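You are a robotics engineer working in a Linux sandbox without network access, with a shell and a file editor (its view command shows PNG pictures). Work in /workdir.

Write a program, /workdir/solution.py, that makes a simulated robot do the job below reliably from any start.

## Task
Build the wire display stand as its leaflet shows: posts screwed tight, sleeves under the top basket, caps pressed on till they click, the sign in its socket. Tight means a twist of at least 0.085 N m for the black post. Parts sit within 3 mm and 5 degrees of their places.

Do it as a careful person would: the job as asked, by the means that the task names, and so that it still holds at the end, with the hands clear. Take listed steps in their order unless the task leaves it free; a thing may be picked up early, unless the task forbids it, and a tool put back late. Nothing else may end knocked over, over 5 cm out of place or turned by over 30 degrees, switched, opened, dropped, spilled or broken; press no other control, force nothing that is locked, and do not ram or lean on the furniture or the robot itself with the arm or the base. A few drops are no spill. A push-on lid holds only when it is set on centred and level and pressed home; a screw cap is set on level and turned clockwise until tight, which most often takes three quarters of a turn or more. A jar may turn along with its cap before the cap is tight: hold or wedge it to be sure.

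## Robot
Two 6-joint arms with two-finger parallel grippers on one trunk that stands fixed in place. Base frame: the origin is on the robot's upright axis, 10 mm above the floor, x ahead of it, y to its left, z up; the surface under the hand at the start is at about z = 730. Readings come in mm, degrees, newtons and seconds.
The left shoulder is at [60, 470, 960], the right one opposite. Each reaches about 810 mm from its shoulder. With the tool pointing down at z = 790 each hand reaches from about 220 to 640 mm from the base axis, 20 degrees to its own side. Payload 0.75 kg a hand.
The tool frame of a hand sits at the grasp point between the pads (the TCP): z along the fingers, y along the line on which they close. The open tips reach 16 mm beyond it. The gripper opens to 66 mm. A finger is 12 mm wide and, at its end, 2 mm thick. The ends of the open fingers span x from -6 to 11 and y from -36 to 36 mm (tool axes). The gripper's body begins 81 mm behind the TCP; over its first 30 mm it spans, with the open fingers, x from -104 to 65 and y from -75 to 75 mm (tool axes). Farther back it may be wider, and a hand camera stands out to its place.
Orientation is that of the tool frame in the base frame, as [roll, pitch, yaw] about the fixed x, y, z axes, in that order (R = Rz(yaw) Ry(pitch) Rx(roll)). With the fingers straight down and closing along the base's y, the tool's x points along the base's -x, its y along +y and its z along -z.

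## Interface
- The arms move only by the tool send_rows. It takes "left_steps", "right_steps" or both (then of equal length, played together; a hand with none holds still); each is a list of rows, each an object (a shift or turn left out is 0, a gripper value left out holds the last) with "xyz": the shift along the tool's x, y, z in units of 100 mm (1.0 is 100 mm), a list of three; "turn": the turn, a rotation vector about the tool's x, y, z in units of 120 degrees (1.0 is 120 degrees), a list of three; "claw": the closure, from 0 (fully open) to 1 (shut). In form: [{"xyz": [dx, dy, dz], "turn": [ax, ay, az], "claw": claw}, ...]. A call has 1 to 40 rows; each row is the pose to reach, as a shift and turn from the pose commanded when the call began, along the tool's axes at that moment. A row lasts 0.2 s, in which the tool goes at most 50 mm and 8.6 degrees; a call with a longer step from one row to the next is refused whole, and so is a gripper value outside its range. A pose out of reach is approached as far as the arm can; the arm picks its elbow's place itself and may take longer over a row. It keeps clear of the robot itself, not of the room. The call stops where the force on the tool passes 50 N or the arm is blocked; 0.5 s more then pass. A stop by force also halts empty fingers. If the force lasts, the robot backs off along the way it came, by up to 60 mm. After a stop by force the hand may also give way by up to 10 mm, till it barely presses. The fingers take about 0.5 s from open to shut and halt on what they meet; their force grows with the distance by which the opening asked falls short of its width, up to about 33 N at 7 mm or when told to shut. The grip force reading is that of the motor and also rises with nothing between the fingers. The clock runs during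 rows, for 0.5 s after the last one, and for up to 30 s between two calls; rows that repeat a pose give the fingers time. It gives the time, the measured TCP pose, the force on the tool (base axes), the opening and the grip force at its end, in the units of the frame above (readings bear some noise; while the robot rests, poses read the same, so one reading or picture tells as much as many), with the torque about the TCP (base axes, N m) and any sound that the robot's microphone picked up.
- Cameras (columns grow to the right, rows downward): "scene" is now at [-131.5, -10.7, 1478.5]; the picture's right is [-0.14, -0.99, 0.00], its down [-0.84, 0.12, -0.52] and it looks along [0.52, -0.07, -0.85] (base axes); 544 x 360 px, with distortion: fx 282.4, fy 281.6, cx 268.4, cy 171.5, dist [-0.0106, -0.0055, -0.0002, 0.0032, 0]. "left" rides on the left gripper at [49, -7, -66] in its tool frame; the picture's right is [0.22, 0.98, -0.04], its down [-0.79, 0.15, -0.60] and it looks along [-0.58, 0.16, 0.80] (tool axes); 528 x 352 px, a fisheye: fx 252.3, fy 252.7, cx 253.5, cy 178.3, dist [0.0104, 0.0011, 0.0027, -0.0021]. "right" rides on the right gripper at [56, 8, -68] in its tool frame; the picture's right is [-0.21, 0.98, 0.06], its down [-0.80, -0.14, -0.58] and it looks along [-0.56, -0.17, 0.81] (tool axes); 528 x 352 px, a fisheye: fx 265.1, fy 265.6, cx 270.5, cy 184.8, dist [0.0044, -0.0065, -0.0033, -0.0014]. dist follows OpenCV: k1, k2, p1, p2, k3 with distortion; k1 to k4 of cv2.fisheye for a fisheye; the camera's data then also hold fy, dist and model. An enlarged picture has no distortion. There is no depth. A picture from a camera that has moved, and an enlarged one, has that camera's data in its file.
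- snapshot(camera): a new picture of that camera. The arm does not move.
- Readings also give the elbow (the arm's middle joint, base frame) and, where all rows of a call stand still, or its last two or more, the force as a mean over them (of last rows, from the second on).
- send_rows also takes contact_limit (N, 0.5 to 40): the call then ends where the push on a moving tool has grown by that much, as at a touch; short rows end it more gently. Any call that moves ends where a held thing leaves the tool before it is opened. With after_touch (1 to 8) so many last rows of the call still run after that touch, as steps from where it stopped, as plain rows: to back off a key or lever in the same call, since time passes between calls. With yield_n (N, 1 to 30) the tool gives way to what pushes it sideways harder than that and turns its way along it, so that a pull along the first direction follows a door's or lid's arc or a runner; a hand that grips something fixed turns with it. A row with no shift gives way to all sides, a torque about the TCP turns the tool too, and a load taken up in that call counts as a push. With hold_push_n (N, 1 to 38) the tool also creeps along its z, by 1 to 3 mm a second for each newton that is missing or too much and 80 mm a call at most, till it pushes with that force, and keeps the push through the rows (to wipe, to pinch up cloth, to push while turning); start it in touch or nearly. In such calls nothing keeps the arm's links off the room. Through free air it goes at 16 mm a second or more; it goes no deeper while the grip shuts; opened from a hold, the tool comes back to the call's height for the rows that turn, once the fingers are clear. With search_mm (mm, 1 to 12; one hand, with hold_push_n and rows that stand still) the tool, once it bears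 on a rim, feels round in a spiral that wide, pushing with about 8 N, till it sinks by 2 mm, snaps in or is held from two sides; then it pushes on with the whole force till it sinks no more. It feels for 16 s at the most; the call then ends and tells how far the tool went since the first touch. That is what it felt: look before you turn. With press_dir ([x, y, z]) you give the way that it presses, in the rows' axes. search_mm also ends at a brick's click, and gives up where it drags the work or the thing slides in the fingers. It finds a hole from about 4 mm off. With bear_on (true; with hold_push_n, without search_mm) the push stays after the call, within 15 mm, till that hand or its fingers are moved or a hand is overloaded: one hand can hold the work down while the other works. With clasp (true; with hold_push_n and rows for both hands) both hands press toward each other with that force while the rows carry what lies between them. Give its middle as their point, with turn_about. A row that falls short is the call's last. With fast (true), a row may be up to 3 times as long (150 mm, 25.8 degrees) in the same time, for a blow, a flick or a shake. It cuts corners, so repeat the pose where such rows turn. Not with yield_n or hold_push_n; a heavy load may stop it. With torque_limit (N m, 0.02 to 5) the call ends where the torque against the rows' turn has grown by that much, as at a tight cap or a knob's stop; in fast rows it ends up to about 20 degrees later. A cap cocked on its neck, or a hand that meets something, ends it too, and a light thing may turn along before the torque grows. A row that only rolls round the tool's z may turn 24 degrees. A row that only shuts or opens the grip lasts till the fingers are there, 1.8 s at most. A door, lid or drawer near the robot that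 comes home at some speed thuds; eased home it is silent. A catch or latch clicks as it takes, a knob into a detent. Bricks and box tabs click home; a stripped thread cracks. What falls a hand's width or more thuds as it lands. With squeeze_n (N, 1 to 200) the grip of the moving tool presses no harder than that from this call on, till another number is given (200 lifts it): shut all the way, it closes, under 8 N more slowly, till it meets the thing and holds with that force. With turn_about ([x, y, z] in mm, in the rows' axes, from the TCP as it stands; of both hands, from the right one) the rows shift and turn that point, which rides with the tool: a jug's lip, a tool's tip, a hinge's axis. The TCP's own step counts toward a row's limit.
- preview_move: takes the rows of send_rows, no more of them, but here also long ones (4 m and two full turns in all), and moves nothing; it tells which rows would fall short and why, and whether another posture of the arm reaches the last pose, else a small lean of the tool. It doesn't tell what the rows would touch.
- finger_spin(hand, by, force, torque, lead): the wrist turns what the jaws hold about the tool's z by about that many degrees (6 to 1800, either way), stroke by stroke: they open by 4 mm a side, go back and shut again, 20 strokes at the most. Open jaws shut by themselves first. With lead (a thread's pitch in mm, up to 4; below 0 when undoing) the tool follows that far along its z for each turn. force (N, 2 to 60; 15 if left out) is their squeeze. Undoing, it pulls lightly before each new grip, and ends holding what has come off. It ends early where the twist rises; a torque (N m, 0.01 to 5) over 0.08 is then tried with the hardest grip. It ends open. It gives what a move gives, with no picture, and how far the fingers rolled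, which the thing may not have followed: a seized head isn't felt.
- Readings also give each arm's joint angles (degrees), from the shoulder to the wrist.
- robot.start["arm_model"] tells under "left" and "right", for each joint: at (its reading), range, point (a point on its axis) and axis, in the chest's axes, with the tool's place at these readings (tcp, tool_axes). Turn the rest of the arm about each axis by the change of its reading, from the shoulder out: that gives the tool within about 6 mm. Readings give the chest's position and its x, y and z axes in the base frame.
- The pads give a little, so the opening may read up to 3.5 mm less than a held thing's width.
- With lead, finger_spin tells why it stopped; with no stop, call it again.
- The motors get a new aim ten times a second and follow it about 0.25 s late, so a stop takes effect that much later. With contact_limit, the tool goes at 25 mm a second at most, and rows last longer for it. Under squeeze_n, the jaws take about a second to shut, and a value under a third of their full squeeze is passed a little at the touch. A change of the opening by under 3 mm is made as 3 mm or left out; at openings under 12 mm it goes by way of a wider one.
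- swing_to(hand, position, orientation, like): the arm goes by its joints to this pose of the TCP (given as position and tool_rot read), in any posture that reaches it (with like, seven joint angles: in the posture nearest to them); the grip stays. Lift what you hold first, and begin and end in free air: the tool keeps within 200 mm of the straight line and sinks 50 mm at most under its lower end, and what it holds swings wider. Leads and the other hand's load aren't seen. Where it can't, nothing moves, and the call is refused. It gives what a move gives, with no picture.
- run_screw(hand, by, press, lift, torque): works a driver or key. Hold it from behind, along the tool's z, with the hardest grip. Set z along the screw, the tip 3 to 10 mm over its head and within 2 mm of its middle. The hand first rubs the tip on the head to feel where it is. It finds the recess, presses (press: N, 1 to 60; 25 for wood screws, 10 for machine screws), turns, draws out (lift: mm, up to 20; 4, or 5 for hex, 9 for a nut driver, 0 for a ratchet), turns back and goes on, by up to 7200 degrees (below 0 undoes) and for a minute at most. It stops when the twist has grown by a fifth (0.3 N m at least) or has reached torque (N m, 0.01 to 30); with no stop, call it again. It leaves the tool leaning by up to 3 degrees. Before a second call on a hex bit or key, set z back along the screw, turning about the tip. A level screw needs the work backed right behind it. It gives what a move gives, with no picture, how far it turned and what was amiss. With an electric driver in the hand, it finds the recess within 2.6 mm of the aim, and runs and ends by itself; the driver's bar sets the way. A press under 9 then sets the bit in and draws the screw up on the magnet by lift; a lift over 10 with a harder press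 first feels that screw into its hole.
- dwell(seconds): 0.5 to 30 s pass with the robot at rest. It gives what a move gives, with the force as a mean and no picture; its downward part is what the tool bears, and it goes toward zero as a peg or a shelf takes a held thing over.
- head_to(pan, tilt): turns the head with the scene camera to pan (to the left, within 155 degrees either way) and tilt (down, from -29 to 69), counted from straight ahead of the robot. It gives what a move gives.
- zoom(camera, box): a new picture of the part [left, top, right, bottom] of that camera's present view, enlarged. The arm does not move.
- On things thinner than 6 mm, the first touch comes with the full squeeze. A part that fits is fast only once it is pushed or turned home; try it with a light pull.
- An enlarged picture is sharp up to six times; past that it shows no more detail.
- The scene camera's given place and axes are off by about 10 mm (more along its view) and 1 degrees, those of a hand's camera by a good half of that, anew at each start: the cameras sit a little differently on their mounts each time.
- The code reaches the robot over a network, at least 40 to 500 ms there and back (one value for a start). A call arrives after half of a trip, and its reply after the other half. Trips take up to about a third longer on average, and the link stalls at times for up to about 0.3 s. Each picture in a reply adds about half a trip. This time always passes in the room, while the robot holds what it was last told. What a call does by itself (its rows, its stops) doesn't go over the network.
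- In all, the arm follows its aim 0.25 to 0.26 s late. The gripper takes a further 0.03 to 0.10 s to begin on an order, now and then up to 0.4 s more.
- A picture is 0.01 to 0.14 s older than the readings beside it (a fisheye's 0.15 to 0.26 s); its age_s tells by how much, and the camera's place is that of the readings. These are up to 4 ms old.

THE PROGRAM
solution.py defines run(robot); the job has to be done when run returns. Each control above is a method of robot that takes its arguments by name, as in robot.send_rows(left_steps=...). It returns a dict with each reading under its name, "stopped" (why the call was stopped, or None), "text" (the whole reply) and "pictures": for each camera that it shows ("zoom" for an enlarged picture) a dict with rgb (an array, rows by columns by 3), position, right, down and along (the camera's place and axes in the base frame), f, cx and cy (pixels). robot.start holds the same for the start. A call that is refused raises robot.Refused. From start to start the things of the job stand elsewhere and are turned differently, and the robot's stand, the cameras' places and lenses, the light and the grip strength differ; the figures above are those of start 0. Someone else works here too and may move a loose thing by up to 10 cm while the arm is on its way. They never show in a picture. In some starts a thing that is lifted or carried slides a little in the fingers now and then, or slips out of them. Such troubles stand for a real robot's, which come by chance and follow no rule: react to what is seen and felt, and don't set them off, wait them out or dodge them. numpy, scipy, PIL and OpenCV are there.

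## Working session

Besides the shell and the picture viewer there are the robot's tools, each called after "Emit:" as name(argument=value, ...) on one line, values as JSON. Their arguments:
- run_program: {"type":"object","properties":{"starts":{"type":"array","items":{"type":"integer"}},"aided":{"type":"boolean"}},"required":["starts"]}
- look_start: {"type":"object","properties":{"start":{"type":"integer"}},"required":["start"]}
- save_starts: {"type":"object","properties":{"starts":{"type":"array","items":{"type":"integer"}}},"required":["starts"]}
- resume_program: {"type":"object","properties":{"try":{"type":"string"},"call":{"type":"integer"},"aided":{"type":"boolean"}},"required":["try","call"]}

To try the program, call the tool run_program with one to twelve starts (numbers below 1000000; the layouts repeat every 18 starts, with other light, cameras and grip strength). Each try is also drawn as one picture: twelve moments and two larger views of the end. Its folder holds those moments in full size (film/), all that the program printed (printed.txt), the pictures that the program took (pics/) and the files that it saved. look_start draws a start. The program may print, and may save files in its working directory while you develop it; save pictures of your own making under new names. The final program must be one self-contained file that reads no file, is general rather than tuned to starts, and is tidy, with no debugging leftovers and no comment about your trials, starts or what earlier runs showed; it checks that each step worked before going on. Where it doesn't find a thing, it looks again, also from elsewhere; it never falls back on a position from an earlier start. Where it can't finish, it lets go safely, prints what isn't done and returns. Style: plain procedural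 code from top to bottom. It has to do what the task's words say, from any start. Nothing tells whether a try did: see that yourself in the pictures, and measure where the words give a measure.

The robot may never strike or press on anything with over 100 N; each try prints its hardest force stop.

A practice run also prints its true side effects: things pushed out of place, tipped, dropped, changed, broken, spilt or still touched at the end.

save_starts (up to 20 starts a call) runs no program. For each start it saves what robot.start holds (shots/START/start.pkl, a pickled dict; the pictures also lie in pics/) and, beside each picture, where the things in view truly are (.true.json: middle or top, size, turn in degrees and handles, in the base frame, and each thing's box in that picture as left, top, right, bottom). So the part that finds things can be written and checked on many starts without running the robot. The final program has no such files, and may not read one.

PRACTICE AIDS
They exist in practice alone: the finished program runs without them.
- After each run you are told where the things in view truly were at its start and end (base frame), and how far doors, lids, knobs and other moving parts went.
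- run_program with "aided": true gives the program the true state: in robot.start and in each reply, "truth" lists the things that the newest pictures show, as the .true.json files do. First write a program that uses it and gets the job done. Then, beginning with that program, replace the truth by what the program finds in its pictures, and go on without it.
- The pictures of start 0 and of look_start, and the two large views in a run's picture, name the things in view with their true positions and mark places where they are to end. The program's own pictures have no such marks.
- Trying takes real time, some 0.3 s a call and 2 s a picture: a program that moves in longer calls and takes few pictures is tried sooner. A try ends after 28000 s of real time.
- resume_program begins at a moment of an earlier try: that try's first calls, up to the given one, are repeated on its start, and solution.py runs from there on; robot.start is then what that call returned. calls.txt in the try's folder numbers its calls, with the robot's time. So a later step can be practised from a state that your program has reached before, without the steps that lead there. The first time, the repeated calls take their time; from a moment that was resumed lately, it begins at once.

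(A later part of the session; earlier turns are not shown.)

```bash
cd /workdir && cat src/skills.py
```

```text
# ---------------------------------------------------------------- measuring things close to the hands

def set_pose(job, thing, frame):
    """Note a thing's new pose; the parts that are on the base go along with it."""
    if thing is job["base"]:
        for part in job["things"]:
            if part["state"] in ("parked", "placed", "seated", "fitted") and part is not thing:
                part["pose"] = frame @ inverse(thing["pose"]) @ part["pose"]
        if thing["state"] == "fitted":
            job["work"] = frame
    thing["pose"] = frame


def unsettle(thing, degrees, millimetres, about=None):
    """Allow for a thing having turned and shifted a little, in its own axes or in the given ones."""
    thing["doubt"] = thing["doubt"] + doubt_of(degrees, millimetres, np.eye(4) if about is None else inverse(about) @ thing["pose"])


def is_good(fit):
    return fit["share"] > 0.42 and fit["count"] > 20


def fits_of(job, pics, thing):
    """Fit a thing to each picture. If one of them shows it badly, see whether it has slipped or been pushed."""
    tries = []
    if thing["state"] == "held":
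        about = thing["pose"] @ inverse(thing["held"])
        sway, give = {"basket": (0.7, 4.0), "sign": (0.1, 0.3)}.get(thing["kind"], (0.7, 1.2))
        levels = ((sway, 0.7, sway), 0.6), ((give, 5, give), (3, 0.7, 3)), ((give, 14, give), (8, 0.7, 8))
    else:
        about, levels = pics[0]["tool"], ((0.08, 0.5), (0.8, 2.5))
    for degrees, millimetres in levels:
        unsettle(thing, degrees, millimetres, about)
        if tries and thing["kind"] in WANTED and thing["state"] != "held":
            unsettle(thing, 8.0 if thing["kind"] in ("sleeve", "cap") else 2.0, 1.0)
        fits = [measure(job, pic, thing, thing["doubt"] + (j > 0) * doubt_of(0.25, 1.2, inverse(pic["pose"]) @ thing["pose"]))
                for j, pic in enumerate(pics)]
        tries.append((sum(fit["share"] for fit in fits) - 0.12 * len(tries), fits, thing["doubt"]))
        if all(fit["share"] > 0.95 - 0.2 * len(tries) or not fit["count"] for fit in fits) and any(map(is_good, fits)):
            break
    _, fits, thing["doubt"] = max(tries, key=lambda one: one[0])
    return fits


def observe(job, pics, things):
    """Fit things to pictures; all cameras but the first may be a little off. Tells which things were seen."""
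    cameras = [np.linalg.inv(doubt_of(0.25, 1.2)) * (1 if j else 1e4) for j in range(len(pics))]
    fits = [fits_of(job, pics, thing) for thing in things]
    normal = block_diag(*[np.linalg.inv(thing["doubt"]) for thing in things], *cameras)
    pull, seen = np.zeros(len(normal)), np.zeros(len(things), bool)
    for j, pic in enumerate(pics):
        for i, thing in enumerate(things):
            frame, fit = inverse(pic["pose"]) @ thing["pose"], fits[i][j]
            change = inverse(thing["pose"]) @ fit["pose"]
            note(job, "  fit", pic["n"], thing["kind"], fit["share"], int(fit["count"]), vector_of(change[:3, :3]), change[:3, 3])  #dev
            if is_good(fit):
                slopes = np.zeros((6, len(normal)))
                slopes[:, 6 * i:][:, :6], slopes[:, 6 * (len(things) + j):][:, :6] = np.eye(6), -motion_in(frame)
                depth = np.append(ORIGIN, inverse(frame)[:3, 3]) * (0.015 if thing["kind"] in ("sleeve", "cap") else 0.004)
                told = np.linalg.inv(4 * np.linalg.inv(fit["told"] + 1e-4 * np.eye(6)) + doubt_of(0.03, 0.1) + np.outer(depth, depth))
                normal += slopes.T @ told @ slopes
                error = np.append(vector_of(change[:3, :3]), change[:3, 3])
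                pull += slopes.T @ told @ error
                seen[i] |= fit["sure"]
    doubt = np.linalg.inv(normal)
    frames = [thing["pose"] @ pose(rot_of(step[:3]), step[3:]) for thing, step in zip(things, (doubt @ pull).reshape(-1, 6))]
    for thing, frame in zip(things, frames):
        set_pose(job, thing, frame)
    for i, thing in enumerate(things):
        thing.update(pose=frames[i] if seen[i] else thing["pose"], doubt=doubt[6 * i:, 6 * i:][:6, :6])
        for hand in HANDS:
            if job[hand]["load"] is thing:
                thing["held"] = inverse(true_tool(job, hand)) @ thing["pose"]
    return seen


def carried(job, hand):
    """What a hand holds, with its pose brought up to date."""
    thing = job[hand]["load"]
    if thing:
        thing["pose"] = true_tool(job, hand) @ thing["held"]
    return thing


def look(job, hands, things, points):
    """Measure things in new pictures, enlarged round the given points; one that is missed may have moved with the others."""
    pics = [take_picture(job, hand, points) for hand in hands]
    for hand in HANDS:
        carried(job, hand)
    seen = observe(job, pics, things)
    return observe(job, pics, things) if seen.any() and not seen.all() else seen


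def close_distances(points):
    return np.array([130, 170, 220, 300]) + length(np.ptp(points, axis=0)) / 3


def inspect(job, hand, things, cameras):
    """Measure some things from a place that is not yet in the list of cameras. Tells whether all were seen."""
    points = np.vstack([outer_points(job, thing) for thing in things])
    set_grip(job, hand, FULL_OPENING)
    cameras.append(face(job, hand, points.mean(0), close_distances(points), cameras, things))
    return look(job, [hand], things, points).all()


def around(frame, *half):
    return apply(frame, grid(*[(-size, size) for size in half]))


# ---------------------------------------------------------------- taking things and setting them down

THICKNESS = {"post": 15.9, "sleeve": 21.2, "cap": 21.6, "sign": 4.0, "base": 15.6, "basket": 3.6}


def is_gripping(job, hand, kind):
    return job[hand]["width"] > max(THICKNESS[kind] * job["scale"] - 4, 2.4 if kind == "basket" else 1.0)


def check_grip(job, hand):
    kind = job[hand]["load"]["kind"]
    if not is_gripping(job, hand, kind):
        raise Trouble("the %s has slipped from the %s hand" % (kind, hand))


def slide_to(job, hand, tool, step=5.0):
    if not glide(job, hand, tool, step):
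        raise Trouble("the %s hand was stopped" % hand)


def leaned(hand, tool, degrees):
    """The tool's pose with the fingers turned outward, which lets the arm reach farther."""
    outward = rot_z(bearing(hand, tool[:3, 3]))
    return pose(outward @ rot_y(-degrees) @ outward.T @ tool[:3, :3], tool[:3, 3])


def pose_above(job, hand, tool, least):
    """The tool's pose lifted as far as is easy, and about by the given height at least; it leans if the arm is too short."""
    lean, extra = grid((0, 6, 12, 18, 26), (30, 20, 10, 0, -5, -10)).T
    tools = shift(np.outer(least + extra, UP)) @ leaned(hand, tool, lean)
    q = joints_for(hand, tools)
    if np.isnan(q).all():
        raise Trouble("the %s hand cannot reach far enough" % hand)
    easy = (q[:, 2] > 30) & (clearance(job, hand, q, hand_balls(job, hand), obstacles(job)) > 6)
    return tools[np.argmax((easy | (extra <= 0)) & ~np.isnan(q[:, 0]))]


def come_above(job, hand, tool, least):
    travel(job, hand, joints_for(hand, pose_above(job, hand, tool, least)))


def rise(job, hand, least):
    """Lift a hand straight up from its work, leaning it a little if it must."""
    tool = true_tool(job, hand)
    try:
        goal = pose_above(job, hand, tool, least)
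    except Trouble:
        goal = shift(least * UP) @ tool
    slide_to(job, hand, goal, 6.0)


def close_in(job, hand, thing, tool, lift):
    """Bring open fingers down round a thing, looking on the way. Returns the tool's pose, fitted to the thing."""
    pads = pads_of(thing["kind"])
    spot, planned = apply(inverse(thing["pose"]) @ tool, pads), thing["pose"]
    any_turn_fits = thing["kind"] in ROUND and abs(planned[2, 2]) > 0.7
    come_above(job, hand, tool, lift)
    for height in (0.9 * LIFT[thing["kind"]], 0.0):
        if not look(job, [hand], [thing], outer_points(job, thing))[0] and not height and thing["kind"] != "sign":
            raise Trouble("the %s is not where it was" % thing["kind"])
        turn = rot_z(0.0 if any_turn_fits else pose_gap(thing["pose"], planned)[5])
        goal = pose(turn @ tool[:3, :3], apply(thing["pose"], spot)) @ shift(-pads)
        tips = apply(goal, grid((-3, 8), np.array([-0.5, 0.5]) * OPENING[thing["kind"]], (16,)))
        goal[2, 3] += max(np.max(job["table"] + BOARD_TOP * (off_board(job, tips) < -3) - tips[:, 2]) + 0.5, 0) * (not any_turn_fits)
        if height:
            slide_to(job, hand, shift(height * UP) @ goal)
    settle(job, hand, shift(0.85 * LIFT[thing["kind"]] * UP) @ goal, pads, 2.0, 5.0)
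    slide_to(job, hand, goal, 4.0)
    gap = settle(job, hand, goal, pads, 1.2)
    note(job, "close in", thing["kind"], gap)  #dev
    if length(gap * [1, 1, 0.7 if thing["kind"] in ("base", "post") else 1]) > 3.5:
        raise Trouble("the %s hand does not get round the %s" % (hand, thing["kind"]))
    return goal


def grip(job, hand, thing, goal):
    """Shut the fingers on a thing, and note how it should now lie between them."""
    pads = pads_of(thing["kind"])
    off = (apply(inverse(true_tool(job, hand)) @ goal, pads) - pads) * [1, 0, 1]
    if set_grip(job, hand, 0.0) > THICKNESS[thing["kind"]] * job["scale"] + 3 or not is_gripping(job, hand, thing["kind"]):
        raise Trouble("the %s hand does not get hold of the %s (%.1f mm)" % (hand, thing["kind"], job[hand]["width"]))
    held = shift(off - pads) @ inverse(goal) @ thing["pose"]
    axis, kept = (held[:3, 1], [0, 1, 0]) if thing["kind"] == "sign" else (held[:3, 2], [1, thing["kind"] not in ROUND, 1])
    squared = rot_of(np.degrees(np.cross(axis, unit(axis * kept))))
    thing.update(state="held", held=pose(squared, pads) @ held)
    thing["doubt"] = doubt_of((1.0, 2.0, 1.0), (1.2, 0.7, 1.2), shift(-pads) @ thing["held"])
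    job[hand]["load"] = thing
    note(job, "grip", hand, thing["kind"], job[hand]["width"], off)  #dev


def take_hold(job, hand, thing, tool):
    job["at hand"] = thing
    thing.update(home=thing["pose"], corner=None)
    park(job, OTHER[hand])
    set_grip(job, hand, OPENING[thing["kind"]])
    unsettle(thing, (2.5, 2.5, 1.5) if thing["kind"] in WANTED else (0.5, 0.5, 1.0), (3, 3, 1.5))
    grip(job, hand, thing, close_in(job, hand, thing, tool, lift_of(job, thing["kind"], thing["pose"])))


def take(job, hand, thing, tool):
    """Grip a thing and lift it. The sign is leant toward the board's middle as it comes, else the board may hang on its tongue."""
    lift = lift_of(job, thing["kind"], thing["pose"])
    take_hold(job, hand, thing, tool)
    if thing["kind"] == "sign" and off_board(job, thing["pose"][:3, 3]) < 0:
        frame = carried(job, hand)["pose"] @ shift(10 * UP)
        side = np.sign(apply(inverse(frame), job["board"]["pose"][:3, 3])[1])
        leant = pose(rot_z(yaw_of(frame)) @ rot_x(-4 * side), frame[:3, 3] + 4 * UP)
        slide_to(job, hand, leant @ inverse(frame) @ true_tool(job, hand), 1.5)
    rise(job, hand, lift)
    check_grip(job, hand)


def let_go(job, hand, state):
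    thing = job[hand]["load"]
    set_pose(job, thing, true_tool(job, hand) @ thing["held"])
    thing["state"] = state
    job[hand]["load"] = None
    set_grip(job, hand, OPENING[thing["kind"]])


def pass_on(job, giver, onward):
    """Hand the load to the other hand."""
    taker, thing = OTHER[giver], job[giver]["load"]
    kind = thing["kind"]
    cost, giving, taking = plan_passing(job, kind, giver, thing["held"][None], onward, obstacles(job))[0]
    if cost == np.inf:
        raise Trouble("the %s cannot be handed over" % kind)
    park(job, taker)
    set_grip(job, taker, OPENING[kind])
    travel(job, giver, joints_for(giver, giving))
    settle(job, giver, giving, within=2.0, height=2.0)
    check_grip(job, giver)
    thing["pose"] = giving @ thing["held"]
    unsettle(thing, 2.5, 2.0, giving)
    goal = close_in(job, taker, thing, taking, LIFT[kind])
    grip(job, taker, thing, goal)
    job[giver]["load"] = None
    set_grip(job, giver, OPENING[kind])
    slide_to(job, giver, shift(LIFT[kind] * UP) @ true_tool(job, giver))
    check_grip(job, taker)


def leaving_costs(job, hand, frames, lift, prisms):
    """The twins of these poses, and the cost of leaving the load at each as the hand holds it."""
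    thing = job[hand]["load"]
    twins = (frames[..., None, :, :] @ twins_of(thing["kind"])).reshape(-1, 4, 4)
    return twins, stance_costs(job, hand, thing["kind"], twins, thing["held"], lift - 8, prisms, -3.0)


def stance_for(job, hand, frames, lift, prisms):
    """The twin of these poses in which the hand can best leave its load."""
    twins, costs = leaving_costs(job, hand, frames, lift, prisms)
    if costs.min(initial=np.inf) == np.inf:
        raise Trouble("the %s hand cannot set the %s down as it holds it" % (hand, job[hand]["load"]["kind"]))
    return twins[np.argmin(costs + variety(job, len(costs)))]


def put(job, hand, spots):
    """Set the load down, the basket on the base and any other on the table, and see where it stands."""
    thing, base = job[hand]["load"], job["base"]
    kind = thing["kind"]
    park(job, OTHER[hand])
    look(job, [hand], [thing], outer_points(job, carried(job, hand)))
    place = inverse(base["pose"]) @ stance_for(job, hand, spots, LIFT[kind], obstacles(job))
    come_above(job, hand, base["pose"] @ place @ inverse(thing["held"]), LIFT[kind])
    check_grip(job, hand)
    things = [thing] + [base] * (kind == "basket")
    unsettle(base, (0.2, 0.2, 0.7), (2, 2, 1))
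    if not look(job, [hand], things, outer_points(job, carried(job, hand)))[1:].all() and not job["attempt"]:
        raise Trouble("the base is not where it was")
    spot = base["pose"] @ place
    tool = spot @ inverse(thing["held"])
    slide_to(job, hand, shift(16 * UP) @ tool)
    settle(job, hand, shift(15 * UP) @ tool, within=2.0, height=4.0, tries=4)
    glide(job, hand, shift(-1.5 * UP) @ tool, 2.5, learn=False)
    let_go(job, hand, "parked" if kind == "basket" else "loose")
    thing.update(pose=spot, doubt=doubt_of((1.0, 1.0, 2.0), (3, 3, 1.5)))
    rise(job, hand, LIFT[kind])
    if not look(job, [hand], [thing], outer_points(job, thing))[0] and kind != "sign":
        raise Trouble("the %s does not stand where it was put" % kind)


def empty_hands(job):
    """Put down what a hand still holds."""
    for hand in HANDS:
        thing = job[hand]["load"]
        if thing and thing["kind"] in ROUND:
            prisms = obstacles(job) + later_obstacles(job, thing["kind"])
            spots, room = table_spots(job, thing["kind"], grid(np.arange(320, 600, 28), np.arange(-400, 460, 28), (0,)), prisms)
            put(job, hand, spots[room > min(25, room.max() - 10)])
        elif thing:
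            put(job, hand, job["base"]["pose"] @ job["parking"] if thing is job["basket"] else thing["home"])


def drag_by(job, thing, way):
    """Slide the board or the holder a little along the table, by a part that stands in it. Returns how far that part went."""
    kind = thing["kind"]
    tools = thing["pose"] @ twins_of(kind)[:, None] @ inverse(holds_of(job, kind)[0])
< truncated lines 310-352 >
...2)),
                         ball_gaps(np.insert(sight[:, 2:], 3, 0.0, axis=-1), obstacles(job)).min(-1))
    ways = unit(cameras - target)
    own_way = unit(apply(true_tool(job, worker) @ job[worker]["mount"], ORIGIN) - target)
    cost = (length(cameras - target) / 80 + np.maximum(14 - blocked, 0) / 4 + 2 * (ways @ own_way) ** 2
            + 6 * (ways[:, 2] - 0.6) ** 2 + posture_cost(q) / 4 + askance_cost(cameras, [thing]))
    travel(job, hand, q[np.argmin(cost + variety(job, len(q)))])
    return True


def insert(job, hand, corner=0):
    """Lower the load onto its seat: at each rim line it up by sight, feel whether it sinks, and try close by till it does."""
    thing = job[hand]["load"]
    kind, thing["corner"] = thing["kind"], corner
    base, job["heard"] = job["basket" if kind == "sign" else "base"], ""
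    rims = np.array([ENTRY[kind]] + [SLEEVE_TOP - FLANGE] * (kind == "basket")) * job["scale"]
    park(job, OTHER[hand])
    look(job, [hand], [thing], outer_points(job, carried(job, hand)))
    prisms = obstacles(job) if kind == "post" else later_obstacles(job, kind, (), corner if kind in ROUND else None)
    check_grip(job, hand)
    place = inverse(base["pose"]) @ stance_for(job, hand, seat(job, kind, corner), rims[0] + LOOK_GAP, prisms)

    def tool_at(height, aside=(0, 0)):
        return base["pose"] @ shift([*aside, height]) @ place @ inverse(thing["held"])

    def offset():
        return apply(inverse(base["pose"]) @ true_tool(job, hand) @ thing["held"], ORIGIN) - place[:3, 3]

    def see(hands, load_too=True):
        size = {"basket": (120, 70, 25), "sign": (45, 10, 40), "post": (25, 25, 60)}.get(kind, (18, 18, 45))
        seen = look(job, hands, [thing, base], around(base["pose"] @ place @ shift(rims[0] * UP), *size))
        if not seen[1] or (load_too and not seen[0]):
            raise Trouble("the %s or the stand is not to be seen where it should be" % kind)

    def sinks(rim, aside):
        check_grip(job, hand)
        see(eyes)
        mouth = thing["held"][:3, 3]
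        glide(job, hand, tool_at(rim + 3.5, aside), 3.0, mouth)
        if kind not in ROUND:
            see(eyes)
        settle(job, hand, tool_at(rim + 3, aside), mouth, 0.7 * SEARCH_STEP[kind], 1.2, 8, LEVER.get(kind, 0.0))
        before = offset() - rim * UP  #dev
        nudge(job, hand, pose_gap(tool_at(rim - PROBE[kind], aside), true_tool(job, hand), mouth), mouth, LEVER.get(kind, 0.0), False, 4)
        note(job, "probe", kind, attempt, before, offset() - rim * UP, job[hand]["force"])  #dev
        if offset()[2] < rim - 0.5 * PROBE[kind]:
            see(eyes)
            note(job, "seen", offset() - rim * UP, pose_gap(thing["pose"], base["pose"] @ place)[3:])  #dev
        return offset()[2] < rim - 0.5 * PROBE[kind] and length(offset()[:2]) < 5

    come_above(job, hand, tool_at(rims[0]), LOOK_GAP)
    eyes = [hand] + [OTHER[hand]] * watch(job, OTHER[hand], carried(job, hand), apply(base["pose"] @ place, rims[0] * UP), offset()[2])
    unsettle(base, (0.2, 0.2, 0.7), (2, 2, 1))
    see(eyes, False)
    glide(job, hand, tool_at(rims[0] + LOOK_GAP - 3), 3.0)
    for rim in rims:
        for attempt in range(16):
            aside = SEARCH_STEP[kind] * np.sqrt(max(attempt - 1, 0) * (1 + job["attempt"] % 2)) * rot_z(137.5 * attempt)[:2, 0]
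            aside[1] *= 1 + attempt / 6 * (kind == "sign")
            if sinks(rim, aside):
                break
            glide(job, hand, shift((rim + 10 - offset()[2]) * UP) @ true_tool(job, hand), 4.0, learn=False)
        else:
            raise Trouble("the %s does not go onto its seat" % kind)
    if kind not in ("post", "cap"):
        glide(job, hand, tool_at(rim - 18 if kind == "sleeve" else -1, aside), 2.5, thing["held"][:3, 3], learn=False)
        note(job, "down", offset(), job[hand]["force"])  #dev
    if kind == "sign" and len(eyes) > 1:
        unsettle(thing, 0.0, (0, 4, 0))
        see(eyes[1:])
        note(job, "witness", offset())  #dev
        if abs(offset()[1]) > 4:
            rise(job, hand, LIFT[kind])
            raise Trouble("the sign has gone down beside its socket")
    let_go(job, hand, "placed")
    thing["pose"] = base["pose"] @ place if kind == "sleeve" else thing["pose"]
    rise(job, hand, rims[0] + 10 if kind == "basket" else LIFT[kind])
    thing["doubt"] = SIGN_PLAY if kind == "sign" else doubt_of(1.5, (1.0, 1.0, 2.0))
    unsettle(base, (0.1, 0.1, 0.5), (1.5, 1.5, 0.5))
    see(eyes)
    note(job, "placed", kind, seat_error(job, thing))  #dev


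def seat_error(job, thing):
    """How far a part stands beside and above its seat, and how far it leans."""
    frame = inverse(seat(job, thing["kind"], thing["corner"])) @ thing["pose"]
    return np.array([length(frame[:2, 3]), frame[2, 3], tilt_of(frame)])


def sits_right(job, thing, proud=0.0):
    """Whether a part is seen on its seat, with some more play for one that is not yet home."""
    beside, above, lean = seat_error(job, thing)
    return beside < 3.0 + proud / 3 and -4.0 < above < 3.0 + proud and lean < 4.0 + proud


def nearer_hand(job, thing):
    """The empty hand whose shoulder is nearer to a thing; the other one is drawn back."""
    hand = min(HANDS, key=lambda hand: (bool(job[hand]["load"]), length(thing["pose"][:3, 3] - SHOULDER[hand])))
    park(job, OTHER[hand])
    return hand


def is_on_seat(job, thing, proud=0.0):
    """Whether a part sits right; where the last look says no, closer ones from other sides decide."""
    cameras, seen = [], False
    while not sits_right(job, thing, proud) and len(cameras) < 3:
        unsettle(thing, 1.0, 2.0)
        unsettle(job["base"], (0.2, 0.2, 0.7), (2, 2, 1))
        seen |= inspect(job, nearer_hand(job, thing), [thing, job["base"]], cameras)
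        note(job, "second look", thing["kind"], seen, seat_error(job, thing))  #dev
    if cameras and not seen:
        raise Trouble("the %s is not to be seen on its seat" % thing["kind"])
    return sits_right(job, thing, proud)


def roll(job, hand, degrees, step, **options):
    """Turn the hand about its fingers, clockwise as it looks. Tells whether it went all the way."""
    turns = np.linspace(0, SIDE[hand] * degrees, 1 + int(np.ceil(abs(degrees) / step + 1e-9)))[1:]
    return play(job, hand, job[hand]["aim"] + np.outer(turns, np.eye(6)[5]), **options)


def steady(job, hand, post):
    """Set a hand's fingers loosely round another corner, so that the stand cannot turn with the post. Tells whether it got there."""
    top = apply(post["pose"], UP * POST_LENGTH * job["scale"])
    forearm = arm_balls(OTHER[hand], true_joints(job, OTHER[hand]), np.zeros((0, 4)))
    swept = [prism(top, 0, (0, 0), radius, top[2] + bottom, top[2] + 220) for radius, bottom in ((100, 25), (140, 55))]
    swept += [prism(ball, 0, (0, 0), 60, ball[2] - 120, ball[2] + 60) for ball in forearm]
    posts, choices = in_state(things_of(job, "post"), "fitted"), []
    for thing in [job["base"]] + posts:
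        kind = thing["kind"]
        tools = thing["pose"] @ twins_of(kind)[:, None] @ inverse(holds_of(job, kind)[0])
        spots = apply(tools, pads_of(kind))[..., :2]
        askew = np.sum(tools[..., :2, 1] * unit(spots - top[:2]), axis=-1)
        costs = hold_costs(job, hand, kind, thing["pose"], obstacles(job, [thing]) + swept) + 20 * askew ** 2
        costs[np.abs(askew) > 0.6] = np.inf
        for part in [post] + posts * (kind == "base"):
            costs[length(spots - part["pose"][:2, 3]) < 30] = np.inf
        choices.append((costs.min(), tools.reshape(-1, 4, 4)[np.argmin(costs + variety(job, costs.shape))]))
    cost, tool = min(choices, key=lambda choice: choice[0])
    note(job, "steady", hand, [choice[0] for choice in choices], 180 - tilt_of(tool), length(tool[:2, 3] - top[:2]))  #dev
    if cost > 30 or job["attempt"] > 2:
        return False
    set_grip(job, hand, OPENING["base"])
    unsettle(job["base"], (0.5, 0.5, 1.0), (3, 3, 1.5))
    close_in(job, hand, job["base"], tool, LIFT["base"])
    set_grip(job, hand, LOOSE_HOLD)
    return True


def screw_in(job, post):
    """Turn a post down its stud, stroke by stroke, till it takes well over the twist that is asked."""
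    base, pads = job["base"], UP * PAD_DEPTH["post"]
    across = np.array([SHOULDER[hand][1] * pose_gap(post["pose"], base["pose"])[1] < 0 for hand in HANDS])
    costs = upright_costs(job, base["pose"])[:, post["corner"]] + 1.5 * across
    hand = HANDS[costs.argmin()] if costs.min() < np.inf else nearer_hand(job, post)

    def grasp():
        return upright_over(hand, seat(job, "post", post["corner"]) @ shift(UP * (GRASP_HEIGHT["post"] * job["scale"] + 2))) @ shift(-pads)

    park(job, OTHER[hand])
    set_grip(job, hand, 30.0)
    come_above(job, hand, grasp(), 30.0)
    steadied, down = steady(job, OTHER[hand], post), False
    enough, tugs = (0.17, 5) if steadied else (0.125, 3)
    unsettle(base, (0.2, 0.2, 0.7), (2, 2, 1))
    for stroke in range(12):
        unsettle(base, (0.1, 0.1, 1.0), (1.5, 1.5, 0.7), post["pose"])
        if not look(job, [hand], [base], outer_points(job, base))[0] and not stroke:
            raise Trouble("the stand is not where it was")
        if not stroke:
            settle(job, hand, shift(27 * UP) @ grasp(), pads, 2.5, 5.0)
            slide_to(job, hand, grasp(), 4.0)
        roll(job, hand, (-25 if down else -138) - SIDE[hand] * job[hand]["q"][5], 22.0)
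        gap = settle(job, hand, pose(true_tool(job, hand)[:3, :3], grasp()[:3, 3]), within=1.0, height=2.0)
        if length(gap) > 6 or not 0.7 < set_grip(job, hand, 0.0) / THICKNESS["post"] / job["scale"] < 1.15:
            raise Trouble("the post is not between the fingers")
        play(job, hand, [command_for(job, hand, true_joints(job, hand), 0.8 * SHOULDER_DOWN)])
        free = roll(job, hand, 50, 2.5, torque_limit=PROOF_TWIST) if down else roll(job, hand, 270, 6.9, torque_limit=0.08)
        twists = [job[hand]["torque"][2]]
        while not free and len(twists) <= tugs and min(twists[-2:]) < enough:
            roll(job, hand, 2.5, 1.0)
            twists.append(job[hand]["torque"][2])
        note(job, "stroke", stroke, gap, free, job[hand]["q"][5], np.array(twists), pose_gap(grasp(), true_tool(job, hand))[:3])  #dev
        set_grip(job, hand, 28.0)
        if not free and (down or min(twists[-2:]) >= enough):
            break
        down = not free
    else:
        raise Trouble("the post does not get tight")
    if steadied:
        set_grip(job, OTHER[hand], OPENING["base"])
        rise(job, OTHER[hand], LIFT["base"])
    rise(job, hand, 30.0)
    unsettle(base, (0.1, 0.1, 2.5), (1.5, 1.5, 0.5), post["pose"])
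    post.update(pose=seat(job, "post", post["corner"]) @ shift(UP), doubt=doubt_of(0.5, (1.5, 1.5, 2.0)))
    roll(job, hand, -SIDE[hand] * job[hand]["q"][5] + 0.1, 22.0)
    look(job, [hand], [post, base], around(post["pose"] @ shift(45 * UP), 30, 30, 100))
    note(job, "screwed", seat_error(job, post))  #dev


def press_home(job, cap):
    """Press a cap with the shut fingertips, harder and harder, till it clicks."""
    hand, base = nearer_hand(job, cap), job["base"]
    leans = np.arange(0.0, 25, 4)
    stances = leaned(hand, upright_over(hand, shift(cap["pose"][:3, 3] + 40 * UP)), leans)
    lean = leans[np.argmin(np.nan_to_num(posture_cost(joints_for(hand, stances)), nan=99.0) + (leans / 14) ** 2)]
    tips = np.array([min(2.5 + lean / 2, 6.0), 0.0, 16.0])

    def tool_at(gap):
        upright = pose(base["pose"][:3, :3], apply(cap["pose"], UP * (CAP_TOP * job["scale"] + gap)))
        return leaned(hand, upright_over(hand, upright), lean) @ shift(-tips)

    set_grip(job, hand, OPENING["cap"])
    come_above(job, hand, tool_at(0), 14.0)
    unsettle(base, (0.1, 0.1, 0.5), (1.5, 1.5, 1.0))
    unsettle(cap, 0.5, 1.2)
    if not look(job, [hand], [cap, base], around(cap["pose"], 35, 35, 35))[0]:
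        raise Trouble("the cap is not on its post")
    set_grip(job, hand, 0.0)
    slide_to(job, hand, tool_at(4), 3.0)
    settle(job, hand, tool_at(3), tips, 1.0)
    glide(job, hand, tool_at(-1), 1.5, tips, learn=False)
    touch, q = job[hand]["aim"], true_joints(job, hand)
    for force in (10, 16, 22, 28, 34, 40, 46, 52):
        job[hand]["push"] = force
        done = play(job, hand, np.linspace(job[hand]["aim"], command_for(job, hand, q, SHOULDER_DOWN), 4)[1:])
        clicked = "snap" in job["heard"] or "click" in job["heard"]
        note(job, "press", force, pose_gap(true_tool(job, hand), tool_at(0), tips)[:3], job[hand]["force"], clicked)  #dev
        if clicked or not done:
            break
    job[hand]["push"] = 0.0
    play(job, hand, np.linspace(job[hand]["aim"], touch, 6)[1:])
    rise(job, hand, 25.0)
    set_grip(job, hand, OPENING["cap"])
    cap.update(pose=seat(job, "cap", cap["corner"]) @ shift(UP), doubt=doubt_of(1.0, (1.5, 1.5, 3.0)))
    if not look(job, [hand], [cap, base], around(cap["pose"], 35, 35, 35))[0]:
        raise Trouble("the cap is not on its post")
    note(job, "pressed", seat_error(job, cap))  #dev
    if not clicked and job["attempt"] < 3:
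        raise Trouble("the cap does not click")
    if not clicked:
        job["unsure"].append("a cap was pressed as hard as the arm can, but no click was heard")


def overhang(job, sign):
    """How far the sign's top edge stands off its place, across the socket."""
    return abs(apply(inverse(seat(job, "sign")) @ sign["pose"], UP * SIGN_TOP * job["scale"])[1])


def set_upright(job, sign):
    """Tip a sign that leans in its socket's play back between the fingers."""
    def see():
        sign["doubt"] = SIGN_PLAY
        unsettle(job["basket"], (0.1, 0.1, 0.5), (1.5, 1.5, 0.5))
        if not look(job, eyes, [sign, job["basket"]], around(sign["pose"] @ shift(30 * UP), 60, 10, 45))[1]:
            raise Trouble("the stand is not where it was")

    costs = np.array([hold_costs(job, hand, "sign", seat(job, "sign"), obstacles(job, [sign])) for hand in HANDS])
    if costs.min() == np.inf:
        raise Trouble("no hand can reach the sign")
    side, twin, hold = np.unravel_index(costs.argmin(), costs.shape)
    hand, grasp = HANDS[side], twins_of("sign")[twin] @ inverse(holds_of(job, "sign")[0][hold])
    park(job, OTHER[hand])
    set_grip(job, hand, 36.0)
    come_above(job, hand, seat(job, "sign") @ grasp, LIFT["sign"])
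    eyes = [hand] + [OTHER[hand]] * watch(job, OTHER[hand], sign, apply(sign["pose"], 30 * UP), LIFT["sign"] + 30)
    see()
    for opening in (5.0, 0.0, 5.0, 0.0):
        slide_to(job, hand, seat(job, "sign") @ grasp, 4.0)
        settle(job, hand, seat(job, "sign") @ grasp, pads_of("sign"), 0.5, 3.0, lever=LEVER["sign"])
        set_grip(job, hand, opening)
        set_grip(job, hand, 36.0)
        rise(job, hand, LIFT["sign"])
        see()
        note(job, "overhang", overhang(job, sign))  #dev
        if overhang(job, sign) < MOST_OVERHANG:
            return
    raise Trouble("the sign leans in its socket")
```

```bash
cd /workdir && sed -n 305,356p src/skills.py; cat src/steps.py
```

```text
def drag_by(job, thing, way):
    """Slide the board or the holder a little along the table, by a part that stands in it. Returns how far that part went."""
    kind = thing["kind"]
    tools = thing["pose"] @ twins_of(kind)[:, None] @ inverse(holds_of(job, kind)[0])
    costs = np.array([hold_costs(job, hand, kind, thing["pose"], obstacles(job, [thing]))
                      + hold_costs(job, hand, kind, shift(way) @ thing["pose"], obstacles(job, things_of(job, kind)))
                      - 12 * (tools[..., :3, 1] @ unit(way)) ** 2 for hand in HANDS])
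    if costs.min() == np.inf:
        raise Trouble("no hand can push the %s aside" % kind)
    side, twin, hold = np.unravel_index(costs.argmin(), costs.shape)
    hand = HANDS[side]
    take_hold(job, hand, thing, tools[twin, hold])
    job[hand]["load"], thing["state"] = None, "loose"
    start = true_tool(job, hand)
    glide(job, hand, shift(way + UP) @ start, 3.0, learn=False)
    settle(job, hand, shift(way + UP) @ start, within=2.5, height=3.0, tries=2)
    went = pose_gap(true_tool(job, hand), start)[:3] * [1, 1, 0]
    thing["pose"] = shift(went) @ thing["pose"]
    set_grip(job, hand, OPENING[kind])
    rise(job, hand, LIFT[kind])
    return went


# ---------------------------------------------------------------- putting parts on the stand

PROBE = {"post": 6.0, "sleeve": 6.0, "cap": 5.0, "basket": 8.0, "sign": 5.0}
SEARCH_STEP = {"post": 0.7, "sleeve": 0.55, "cap": 0.5, "basket": 1.0, "sign": 0.3}
LEVER = {"basket": 1.5, "sign": 0.15}
SIGN_PLAY = doubt_of((3.5, 1.0, 1.0), (1.0, 0.7, 2.0), shift(-9 * UP))
MOST_OVERHANG = 2.8
SHOULDER_DOWN = np.eye(6)[1]
LOOSE_HOLD = 21.0
PROOF_TWIST = 0.095     # N m that a post has to stand; 0.085 are asked


def watch(job, hand, thing, target, drop):
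    """Bring a hand's camera to see the other hand's work from the side, clear of its way down. Tells whether it found a place."""
    set_grip(job, hand, FULL_OPENING)
    distances = (260, 300, 340) if thing["kind"] == "basket" else (130, 160, 200, 250, 300)
    q, cameras = viewpoints(job, hand, target, distances, (-60, -30, 0, 30, 60), 18.0, job["things"])
    clear = gap_to_other_arm(job, hand, q, hand_balls(job, hand), drop) > 15
    if not clear.any():
        return False
    q, cameras, worker = q[clear], cameras[clear], OTHER[hand]
    sight = np.linspace(target + 22 * unit(cameras - target), cameras, 24, axis=1)
    balls = placed_balls(true_tool(job, worker), hand_balls(job, worker, job[worker]["width"]))
    blocked = np.minimum((length(sight[:, :, None] - balls[:, :3]) - balls[:, 3]).min((1, 2)),
                         ball_gaps(np.insert(sight[:, 2:], 3, 0.0, axis=-1), obstacles(job)).min(-1))
    ways = unit(cameras - target)
    own_way = unit(apply(true_tool(job, worker) @ job[worker]["mount"], ORIGIN) - target)
    cost = (length(cameras - target) / 80 + np.maximum(14 - blocked, 0) / 4 + 2 * (ways @ own_way) ** 2


# ---------------------------------------------------------------- finding things again

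def find_shelf(job, shelf, reach):
    """Search for a shelf round the place where it was; the basket may also have come down askew. Tells whether it was found."""
    hand, kind, state, rods = nearer_hand(job, shelf), shelf["kind"], shelf["state"], rods_of(job, shelf["kind"])
    heights = job["table"] + np.array([0, 20, 40]) if state == "lost" else shelf["pose"][2, 3:]
    levels = pose(rot_z(yaw_of(shelf["pose"])), np.outer(heights, UP) + shelf["pose"][:3, 3] * [1, 1, 0])
    set_grip(job, hand, FULL_OPENING)
    face(job, hand, levels[0, :3, 3], 1.5 * reach + np.array([220, 260, 310]), things=job["things"])
    pic = take_picture(job, hand, around(levels[0], 130 + reach, 130 + reach, 0))
    others = [job["base"]] if kind == "basket" else in_state([job["basket"]], "held")
    hidden, levels = covered_by(job, pic, others * (state != "parked")), inverse(pic["pose"]) @ levels
    fits = [fit_shelf(job, pic, kind, search_level(pic, rods, level, reach, 15 + reach / 4, hidden), (3, 2, 1.5, 1.5), hidden, 0.15)
            for level in levels]
    if kind == "basket" and state != "parked":
        x, y, turn = grid(*[np.arange(-reach, reach + 1, 8)] * 2, np.arange(-36, 37, 6)).T
        guesses = np.vstack(levels[:, None] @ pose(rot_z(turn), np.stack([x, y, 0 * x], -1)))
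        frames = [fit["pose"] for fit in fits] + [search_shelf(pic, rods, guesses, hidden, (6, 5, 4, 3, 2.5, 2, 1.5))]
        fits += [fit_shelf(job, pic, kind, frame, hidden=hidden) for frame in frames]
    fit = max(fits, key=lambda fit: fit["share"])
    frame = pic["pose"] @ fit["pose"]
    note(job, "shelf", kind, fit["share"], pose_gap(frame, shelf["pose"]))  #dev
    if fit["share"] < 0.35:
        return False
    set_pose(job, shelf, frame if kind == "basket" else pose(rot_z(yaw_of(frame)), [*frame[:2, 3], job["table"]]))
    shelf["doubt"] = doubt_of(1.0, 3.0) if kind == "basket" else doubt_of((0.3, 0.3, 1.0), (3, 3, 1.5))
    seen = look(job, [hand], [shelf], outer_points(job, shelf))[0]
    if seen and kind == "basket":
        on_base = inverse(job["base"]["pose"]) @ shelf["pose"]
        shelf["state"] = "parked" if length(on_base[:2, 3]) < 70 and on_base[2, 3] > 30 and tilt_of(on_base) < 5 else "loose"
    return seen


def resting_poses(job, part):
    """The ways in which a part may stand or lie where it is."""
    frame = part["pose"]
    centre = outer_points(job, part).mean(0)
    rots = [frame[:3, :3]]
    if part["kind"] == "sleeve" and part["state"] != "loose":
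        return seat(job, "sleeve", part["corner"]) @ shift(np.outer(np.arange(0, ENTRY["sleeve"], 10), UP))
    if part["kind"] == "post" and tilt_of(frame) > 45:
        rots.append(frame[:3, :3] @ rot_x(180.0))
    if part["kind"] in ("sleeve", "cap") and part["state"] == "loose":
        rots = [np.eye(3), rot_x(180.0), *rot_z(np.arange(0, 360, 30)) @ rot_x(90.0 + 9 * (part["kind"] == "sleeve"))]
    return pose(np.array(rots), centre) @ shift(-apply(inverse(frame), centre))


def identify(job, part):
    """Look closely at a part's place from two sides, and find how it stands or lies. If it is not there, it is lost."""
    hand, state, frames, points = nearer_hand(job, part), part["state"], resting_poses(job, part), outer_points(job, part)
    set_grip(job, hand, FULL_OPENING)
    cameras, pics, choices = [], [], []
    for _ in range(2):
        cameras.append(face(job, hand, points.mean(0), close_distances(points), cameras, [part]))
        pics.append(take_picture(job, hand, points))
    part["state"] = "lost"
    for frame in frames:
        middle = shift(-apply(inverse(frame), points.mean(0)))
        first = measure(job, pics[0], dict(part, pose=frame), doubt_of(3.0 if abs(frame[2, 2]) > 0.7 else 9.0, 4.0, middle))
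        second = measure(job, pics[1], dict(part, pose=first["pose"]), doubt_of(3.0, 2.5, middle))
        choices.append((np.mean([fit["share"] * (fit["count"] > 20) for fit in (first, second)]) + 0.02 * frame[2, 2], second["pose"]))
    share, frame = max(choices, key=lambda choice: choice[0])
    note(job, "identify", part["kind"], np.array([choice[0] for choice in choices]), frame[:3, 3], tilt_of(frame))  #dev
    if share > (0.6 if part["kind"] in ("sleeve", "cap") else 0.45):
        part.update(state=state, pose=frame, doubt=doubt_of(2.0, 1.5))
        observe(job, pics, [part])


def search_table(job):
    """Survey the table anew, and have a close look at each part that turns up in a new place."""
    sure = [(part["kind"], part["pose"]) for part in in_state(things_of(job, *WANTED), "loose")]
    last_seen = np.mean([part["pose"][:2, 3] for part in in_state(job["things"], "lost")], axis=0)
    places = np.vstack([places_to_see(job), np.clip(last_seen + grid((-50, 50), (-50, 50)), (330, job["corner"][1, 3] + 60), (680, 500))])
    views, cameras, ruled_out = [], [], {kind: [] for kind in WANTED}
    for turn in range(6):
        if turn % 2 == 0:
            draw_back(job)
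            job["surveyed"] = False
            views += look_over(job, places, cameras)
            job["surveyed"] = True
        read_views(job, views, ruled_out)
        for part in in_state(things_of(job, *WANTED), "loose"):
            same = [frame for kind, frame in sure if kind == part["kind"] and length(frame[:3, 3] - part["pose"][:3, 3]) < 5]
            if same:
                part["pose"] = same[0]
                continue
            identify(job, part)
            if part["state"] == "lost":
                ruled_out[part["kind"]].append(part["pose"])
            else:
                sure.append((part["kind"], part["pose"]))
        if not in_state(job["things"], "lost"):
            return
    raise Trouble("the %s is nowhere to be seen" % in_state(job["things"], "lost")[0]["kind"])


def draw_back(job):
    """Bring both hands clear of the work. They keep what they carry, and let go of all else."""
    for hand in HANDS:
        thing = job[hand]["load"]
        job[hand]["push"] = 0.0
        if thing:
            set_grip(job, hand, 0.0)
        if thing is job["base"]:
            let_go(job, hand, "loose")
        elif thing and not is_gripping(job, hand, thing["kind"]):
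            let_go(job, hand, "lost")
        elif not thing and job[hand]["asked"] <= LOOSE_HOLD:
            set_grip(job, hand, job[hand]["width"] + 12)
    for hand in sorted(HANDS, key=lambda hand: bool(job[hand]["load"])):
        for _ in range(3):
            if clearance(job, hand, true_joints(job, hand), hand_balls(job, hand), obstacles(job)) < 7:
                rise(job, hand, 22.0)
        park(job, hand)


def recover(job):
    """After a step has gone wrong, draw back and see how things stand now."""
    job["surveyed"] = job["begun"]
    draw_back(job)
    if not job["begun"]:
        return
    for shelf in [job["base"]] + in_state([job["basket"]], "loose", "parked", "lost"):
        if not find_shelf(job, shelf, 120):
            raise Trouble("the %s is nowhere to be seen" % shelf["kind"])
    part = job["at hand"]
    if part["kind"] in WANTED and part["state"] == "lost" and part["corner"] is not None:
        part.update(state="placed", pose=seat(job, part["kind"], part["corner"]))
    if part["kind"] in WANTED and part["state"] in ("loose", "placed", "seated"):
        identify(job, part)
    if in_state(job["things"], "lost"):
        empty_hands(job)
        search_table(job)


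# ---------------------------------------------------------------- the steps of the job

CORNER_ORDER = (0, 3, 1, 2)


def check_parts(job):
    """Have a closer look at the small parts that showed but faintly."""
    for part in in_state(things_of(job, "sleeve", "cap"), "loose"):
        if part["likeness"] < 0.7:
            identify(job, part)
    if in_state(job["things"], "lost"):
        search_table(job)


def make_room(job):
    """Choose the work place. If the posts' holder leaves none, push its near end a little aside."""
    if choose_work_place(job):
        return
    if not job.get("made room"):
        posts = sorted(things_of(job, "post"), key=lambda post: post["pose"][0, 3])
        drag_by(job, posts[1], 48 * unit(np.cross(UP, posts[-1]["pose"][:3, 3] - posts[0]["pose"][:3, 3])))
        job["made room"] = True
        park(job, "left")
        for post in posts:
            post["state"] = "lost"
        search_table(job)
    if not choose_work_place(job):
        raise Trouble("there is no place for the base where the hands reach all its corners")


def relay(job, thing, plan):
    if plan["cost"] == np.inf:
        raise Trouble("no hand can move the %s as it has to" % thing["kind"])
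    take(job, plan["hand"], thing, plan["tool"])
    put(job, plan["hand"], plan["spot"])


def park_basket(job):
    """The basket lies where the hands reach best, so it is laid across the base, clear of the studs, till its turn comes."""
    base, basket = job["base"], job["basket"]
    empty_hands(job)
    for _ in range(3):
        studs = placed_balls(base["pose"], np.insert(CORNERS + UP * STUD_FOOT, 3, 0.0, axis=1) * job["scale"])
        if basket["state"] == "parked" and ball_gaps(studs, thing_prisms(job, "basket", basket["pose"])).min() > 25:
            job["parking"] = inverse(base["pose"]) @ basket["pose"]
            return
        plan = plan_parking(job)
        job["parking"] = inverse(base["pose"]) @ plan["spot"]
        relay(job, basket, plan)
    raise Trouble("the basket does not stay across the base")


def shift_board(job, way):
    """Slide the board by the sign that stands in it; the parts on it go along."""
    sign = things_of(job, "sign")[0]
    riders = [part for part in in_state(things_of(job, "sleeve", "cap"), "loose") if off_board(job, part["pose"][:3, 3]) < -3]
    unsettle(sign, 2.5, (20, 3, 1))
    if not inspect(job, nearer_hand(job, sign), [sign], []):
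        raise Trouble("the sign is not where it was")
    went = drag_by(job, sign, way)
    note(job, "board", way, went)  #dev
    for thing in riders + [job["board"]]:
        thing["pose"] = shift(went) @ thing["pose"]
    for part in riders:
        unsettle(part, 0.0, (4, 4, 0))
    return went


def move_parts(job, reserved, is_in_way):
    """Carry the small parts that are in the way to free spots outside the reserved room."""
    for kind in ("sleeve", "cap"):
        for part, corner, _ in pairings(job, kind, CORNER_ORDER):
            if is_in_way(part, ball_gaps(placed_balls(part["pose"], thing_balls(job, kind)), reserved).min()):
                note(job, "move", kind, part["pose"][:3, 3])  #dev
                relay(job, part, plan_relay(job, part, seat_costs(job, kind, corner), reserved + base_lane(job)))


def base_lane(job):
    """The room that the base needs on its way to its work place."""
    walk = plan_slide(job, obstacles(job, things_of(job, "base", "basket", "sleeve", "cap")))["walk"]
    return [one for frame in [*walk[::3], job["work"]] for one in thing_prisms(job, "basket", frame)]


def taking_cost(job, part, later=False):
    prisms = later_obstacles(job, part["kind"], [part]) if later else obstacles(job, [part])
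    return least_costs(job, part["kind"], part["pose"], prisms).min()


def uncover_parts(job):
    """Where the sign keeps the hands from a part behind it, draw the board forward, take the part out and push the board back."""
    empty_hands(job)
    sign, board = things_of(job, "sign")[0], job["board"]
    covered = [part for part in things_of(job, "sleeve", "cap")
               if 0 < part["pose"][0, 3] - sign["pose"][0, 3] < 130 and taking_cost(job, part) > 2 * RELAY_COST]
    if covered and "board home" not in job:
        way = -42 * unit(sign["pose"][:3, 1] * [1, 1, 0] * np.sign(sign["pose"][0, 1]))
        lane = [box_in(shift(way) @ board["pose"], (0, 0), board["boxes"][0][1], 0, 0, 12)]
        move_parts(job, lane, lambda part, gap: gap < 0 and off_board(job, part["pose"][:3, 3]) > -3
                   and off_board(job, part["pose"][:3, 3] - way) < off_board(job, part["pose"][:3, 3]) - 2)
        home = board["pose"]
        shift_board(job, way)
        job.update({"board home": home, "covered": [part["pose"] for part in covered]})
    if "board home" in job:
        lane = [box_in(frame, (0, 0), board["boxes"][0][1], 0, 0, 12) for frame in (board["pose"], job["board home"])]
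        move_parts(job, lane, lambda part, gap: any(length(part["pose"][:3, 3] - frame[:3, 3]) < 15 for frame in job["covered"]))
        shift_board(job, pose_gap(job["board home"], board["pose"])[:3])
        del job["board home"]


def drag_base(job):
    """Draw the base toward its work place by one corner; at that reach it is too heavy to lift."""
    base, basket = job["base"], job["basket"]
    plan = plan_slide(job, obstacles(job, [base, basket]))
    note(job, "walk", plan["hand"], plan["cost"], len(plan["walk"]) // 13, pose_gap(plan["path"][-1], plan["path"][0]), 180 - tilt_of(plan["tool"]))  #dev
    if plan["cost"] == np.inf:
        raise Trouble("the base cannot be slid to its work place")
    hand = plan["hand"]
    take_hold(job, hand, base, plan["tool"])
    joints = [true_joints(job, hand)]
    for tool in plan["path"][1:] @ inverse(base["held"]):
        tool[2, 3] = true_tool(job, hand)[2, 3] + 1.0
        joints += straight_joints(hand, joints[-1], tool, 6.0)
    if not follow(job, hand, joints[1:], learn=False):
        raise Trouble("the base is stuck")
    lead = np.zeros(3)
    for _ in range(4):
        missing = pose_gap(tool, true_tool(job, hand), pads_of("base"))[:3] * [1, 1, 0]
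        if length(missing) > 2.5:
            lead += unit(missing) * min(length(missing), 5.0)
            glide(job, hand, shift(lead) @ tool, 4.0, learn=False)
    note(job, "dragged", hand, job[hand]["width"], lead, missing)  #dev
    let_go(job, hand, "loose")
    rise(job, hand, LIFT["base"])
    if not (find_shelf(job, base, 48) and find_shelf(job, basket, 48)):
        raise Trouble("the base is not where it was slid to")
    note(job, "slid", pose_gap(plan["path"][-1], base["pose"]), off_work_place(job, base["pose"]), pose_gap(base["pose"] @ job["parking"], basket["pose"]))  #dev


def slide_base(job):
    """Clear the base's way and bring it to its work place, in as many goes as it takes."""
    base = job["base"]
    for go in range(10):
        park_basket(job)
        if off_work_place(job, base["pose"]) < 6 + 1.5 * go and upright_costs(job, base["pose"]).min(0).max() < np.inf:
            base["state"], job["work"] = "fitted", base["pose"]
            return
        move_parts(job, base_lane(job), lambda part, gap: gap < 8 or taking_cost(job, part, True) > taking_cost(job, part) + RELAY_COST)
        drag_base(job)
    raise Trouble("the base does not come to its work place")


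def lay_out_parts(job):
    """Move the small parts that could not be carried to the stand from where they are."""
    empty_hands(job)
    for kind in ("sleeve", "cap"):
        for part, corner, cost in pairings(job, kind, CORNER_ORDER):
            if cost > 1.5 * RELAY_COST:
                plan = plan_relay(job, part, seat_costs(job, kind, corner))
                note(job, "lay out", kind, corner, cost, plan["cost"])  #dev
                if plan["cost"] < cost - 2:
                    relay(job, part, plan)


def fetch(job, kind, corner):
    """Get a part for this corner in hand, by way of a spot on the table if need be; one that sits askew there comes first."""
    parts = things_of(job, kind)
    astray = [part for part in in_state(parts, "loose") if length(pose_gap(part["pose"], seat(job, kind, corner))[:2]) < 15]
    thing = (astray + parts)[0]
    if kind in ROUND and not astray:
        done = [part["corner"] for part in in_state(parts, "fitted")]
        thing = next(part for part, k, _ in pairings(job, kind, [k for k in CORNER_ORDER if k not in done]) if k == corner)
    job["at hand"] = thing
    if kind == "sign":
        unsettle(thing, 2.5, (20, 3, 1))
        if not inspect(job, nearer_hand(job, thing), [thing], []):
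            raise Trouble("the sign is not where it was")
    onward = seat_costs(job, kind, corner if kind in ROUND else None)
    for _ in range(3):
        plan = plan_fetch(job, thing, onward, obstacles(job, [thing]), kind == "sign")
        note(job, "fetch", kind, corner, plan["hand"], plan["cost"], 180 - tilt_of(plan["tool"]))  #dev
        if plan["cost"] < np.inf:
            take(job, plan["hand"], thing, plan["tool"])
            return
        if kind in ROUND:
            relay(job, thing, plan_relay(job, thing, onward))
    raise Trouble("no hand can bring the %s to the stand" % kind)


def loaded_hand(job):
    return next(hand for hand in HANDS if job[hand]["load"])


def fit_part(job, kind, corner=0):
    """Bring a part to its seat and make it fast, going on from wherever an earlier attempt has left it."""
    parts = things_of(job, kind)
    if kind in ROUND and job["attempt"] % 2 == 0:
        empty_hands(job)
    if not in_state(parts, "held", "placed", "seated"):
        fetch(job, kind, corner)
        mark(job, "has-%s%d" % (kind, corner))  #dev
    if in_state(parts, "held"):
        if kind == "sign" and leaving_costs(job, loaded_hand(job), seat(job, kind), ENTRY[kind] + LOOK_GAP, obstacles(job))[1].min() > 15:
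            pass_on(job, loaded_hand(job), seat_costs(job, kind))
        insert(job, loaded_hand(job), corner)
        mark(job, "on-%s%d" % (kind, corner))  #dev
    thing = in_state(parts, "placed", "seated")[0]
    if thing["state"] == "placed" and not is_on_seat(job, thing, 3.5 * (kind in ("post", "cap", "sign"))):
        thing["state"] = "loose"
        raise Trouble("the %s has not come onto its seat" % kind)
    thing["state"] = "seated"
    if kind == "post":
        screw_in(job, thing)
    if kind == "cap":
        press_home(job, thing)
    if kind == "sign" and overhang(job, thing) > MOST_OVERHANG:
        set_upright(job, thing)
    if not is_on_seat(job, thing):
        raise Trouble("the %s does not sit right" % kind)
    thing.update(state="fitted", pose=seat(job, kind, corner) if kind in ROUND else thing["pose"])
```

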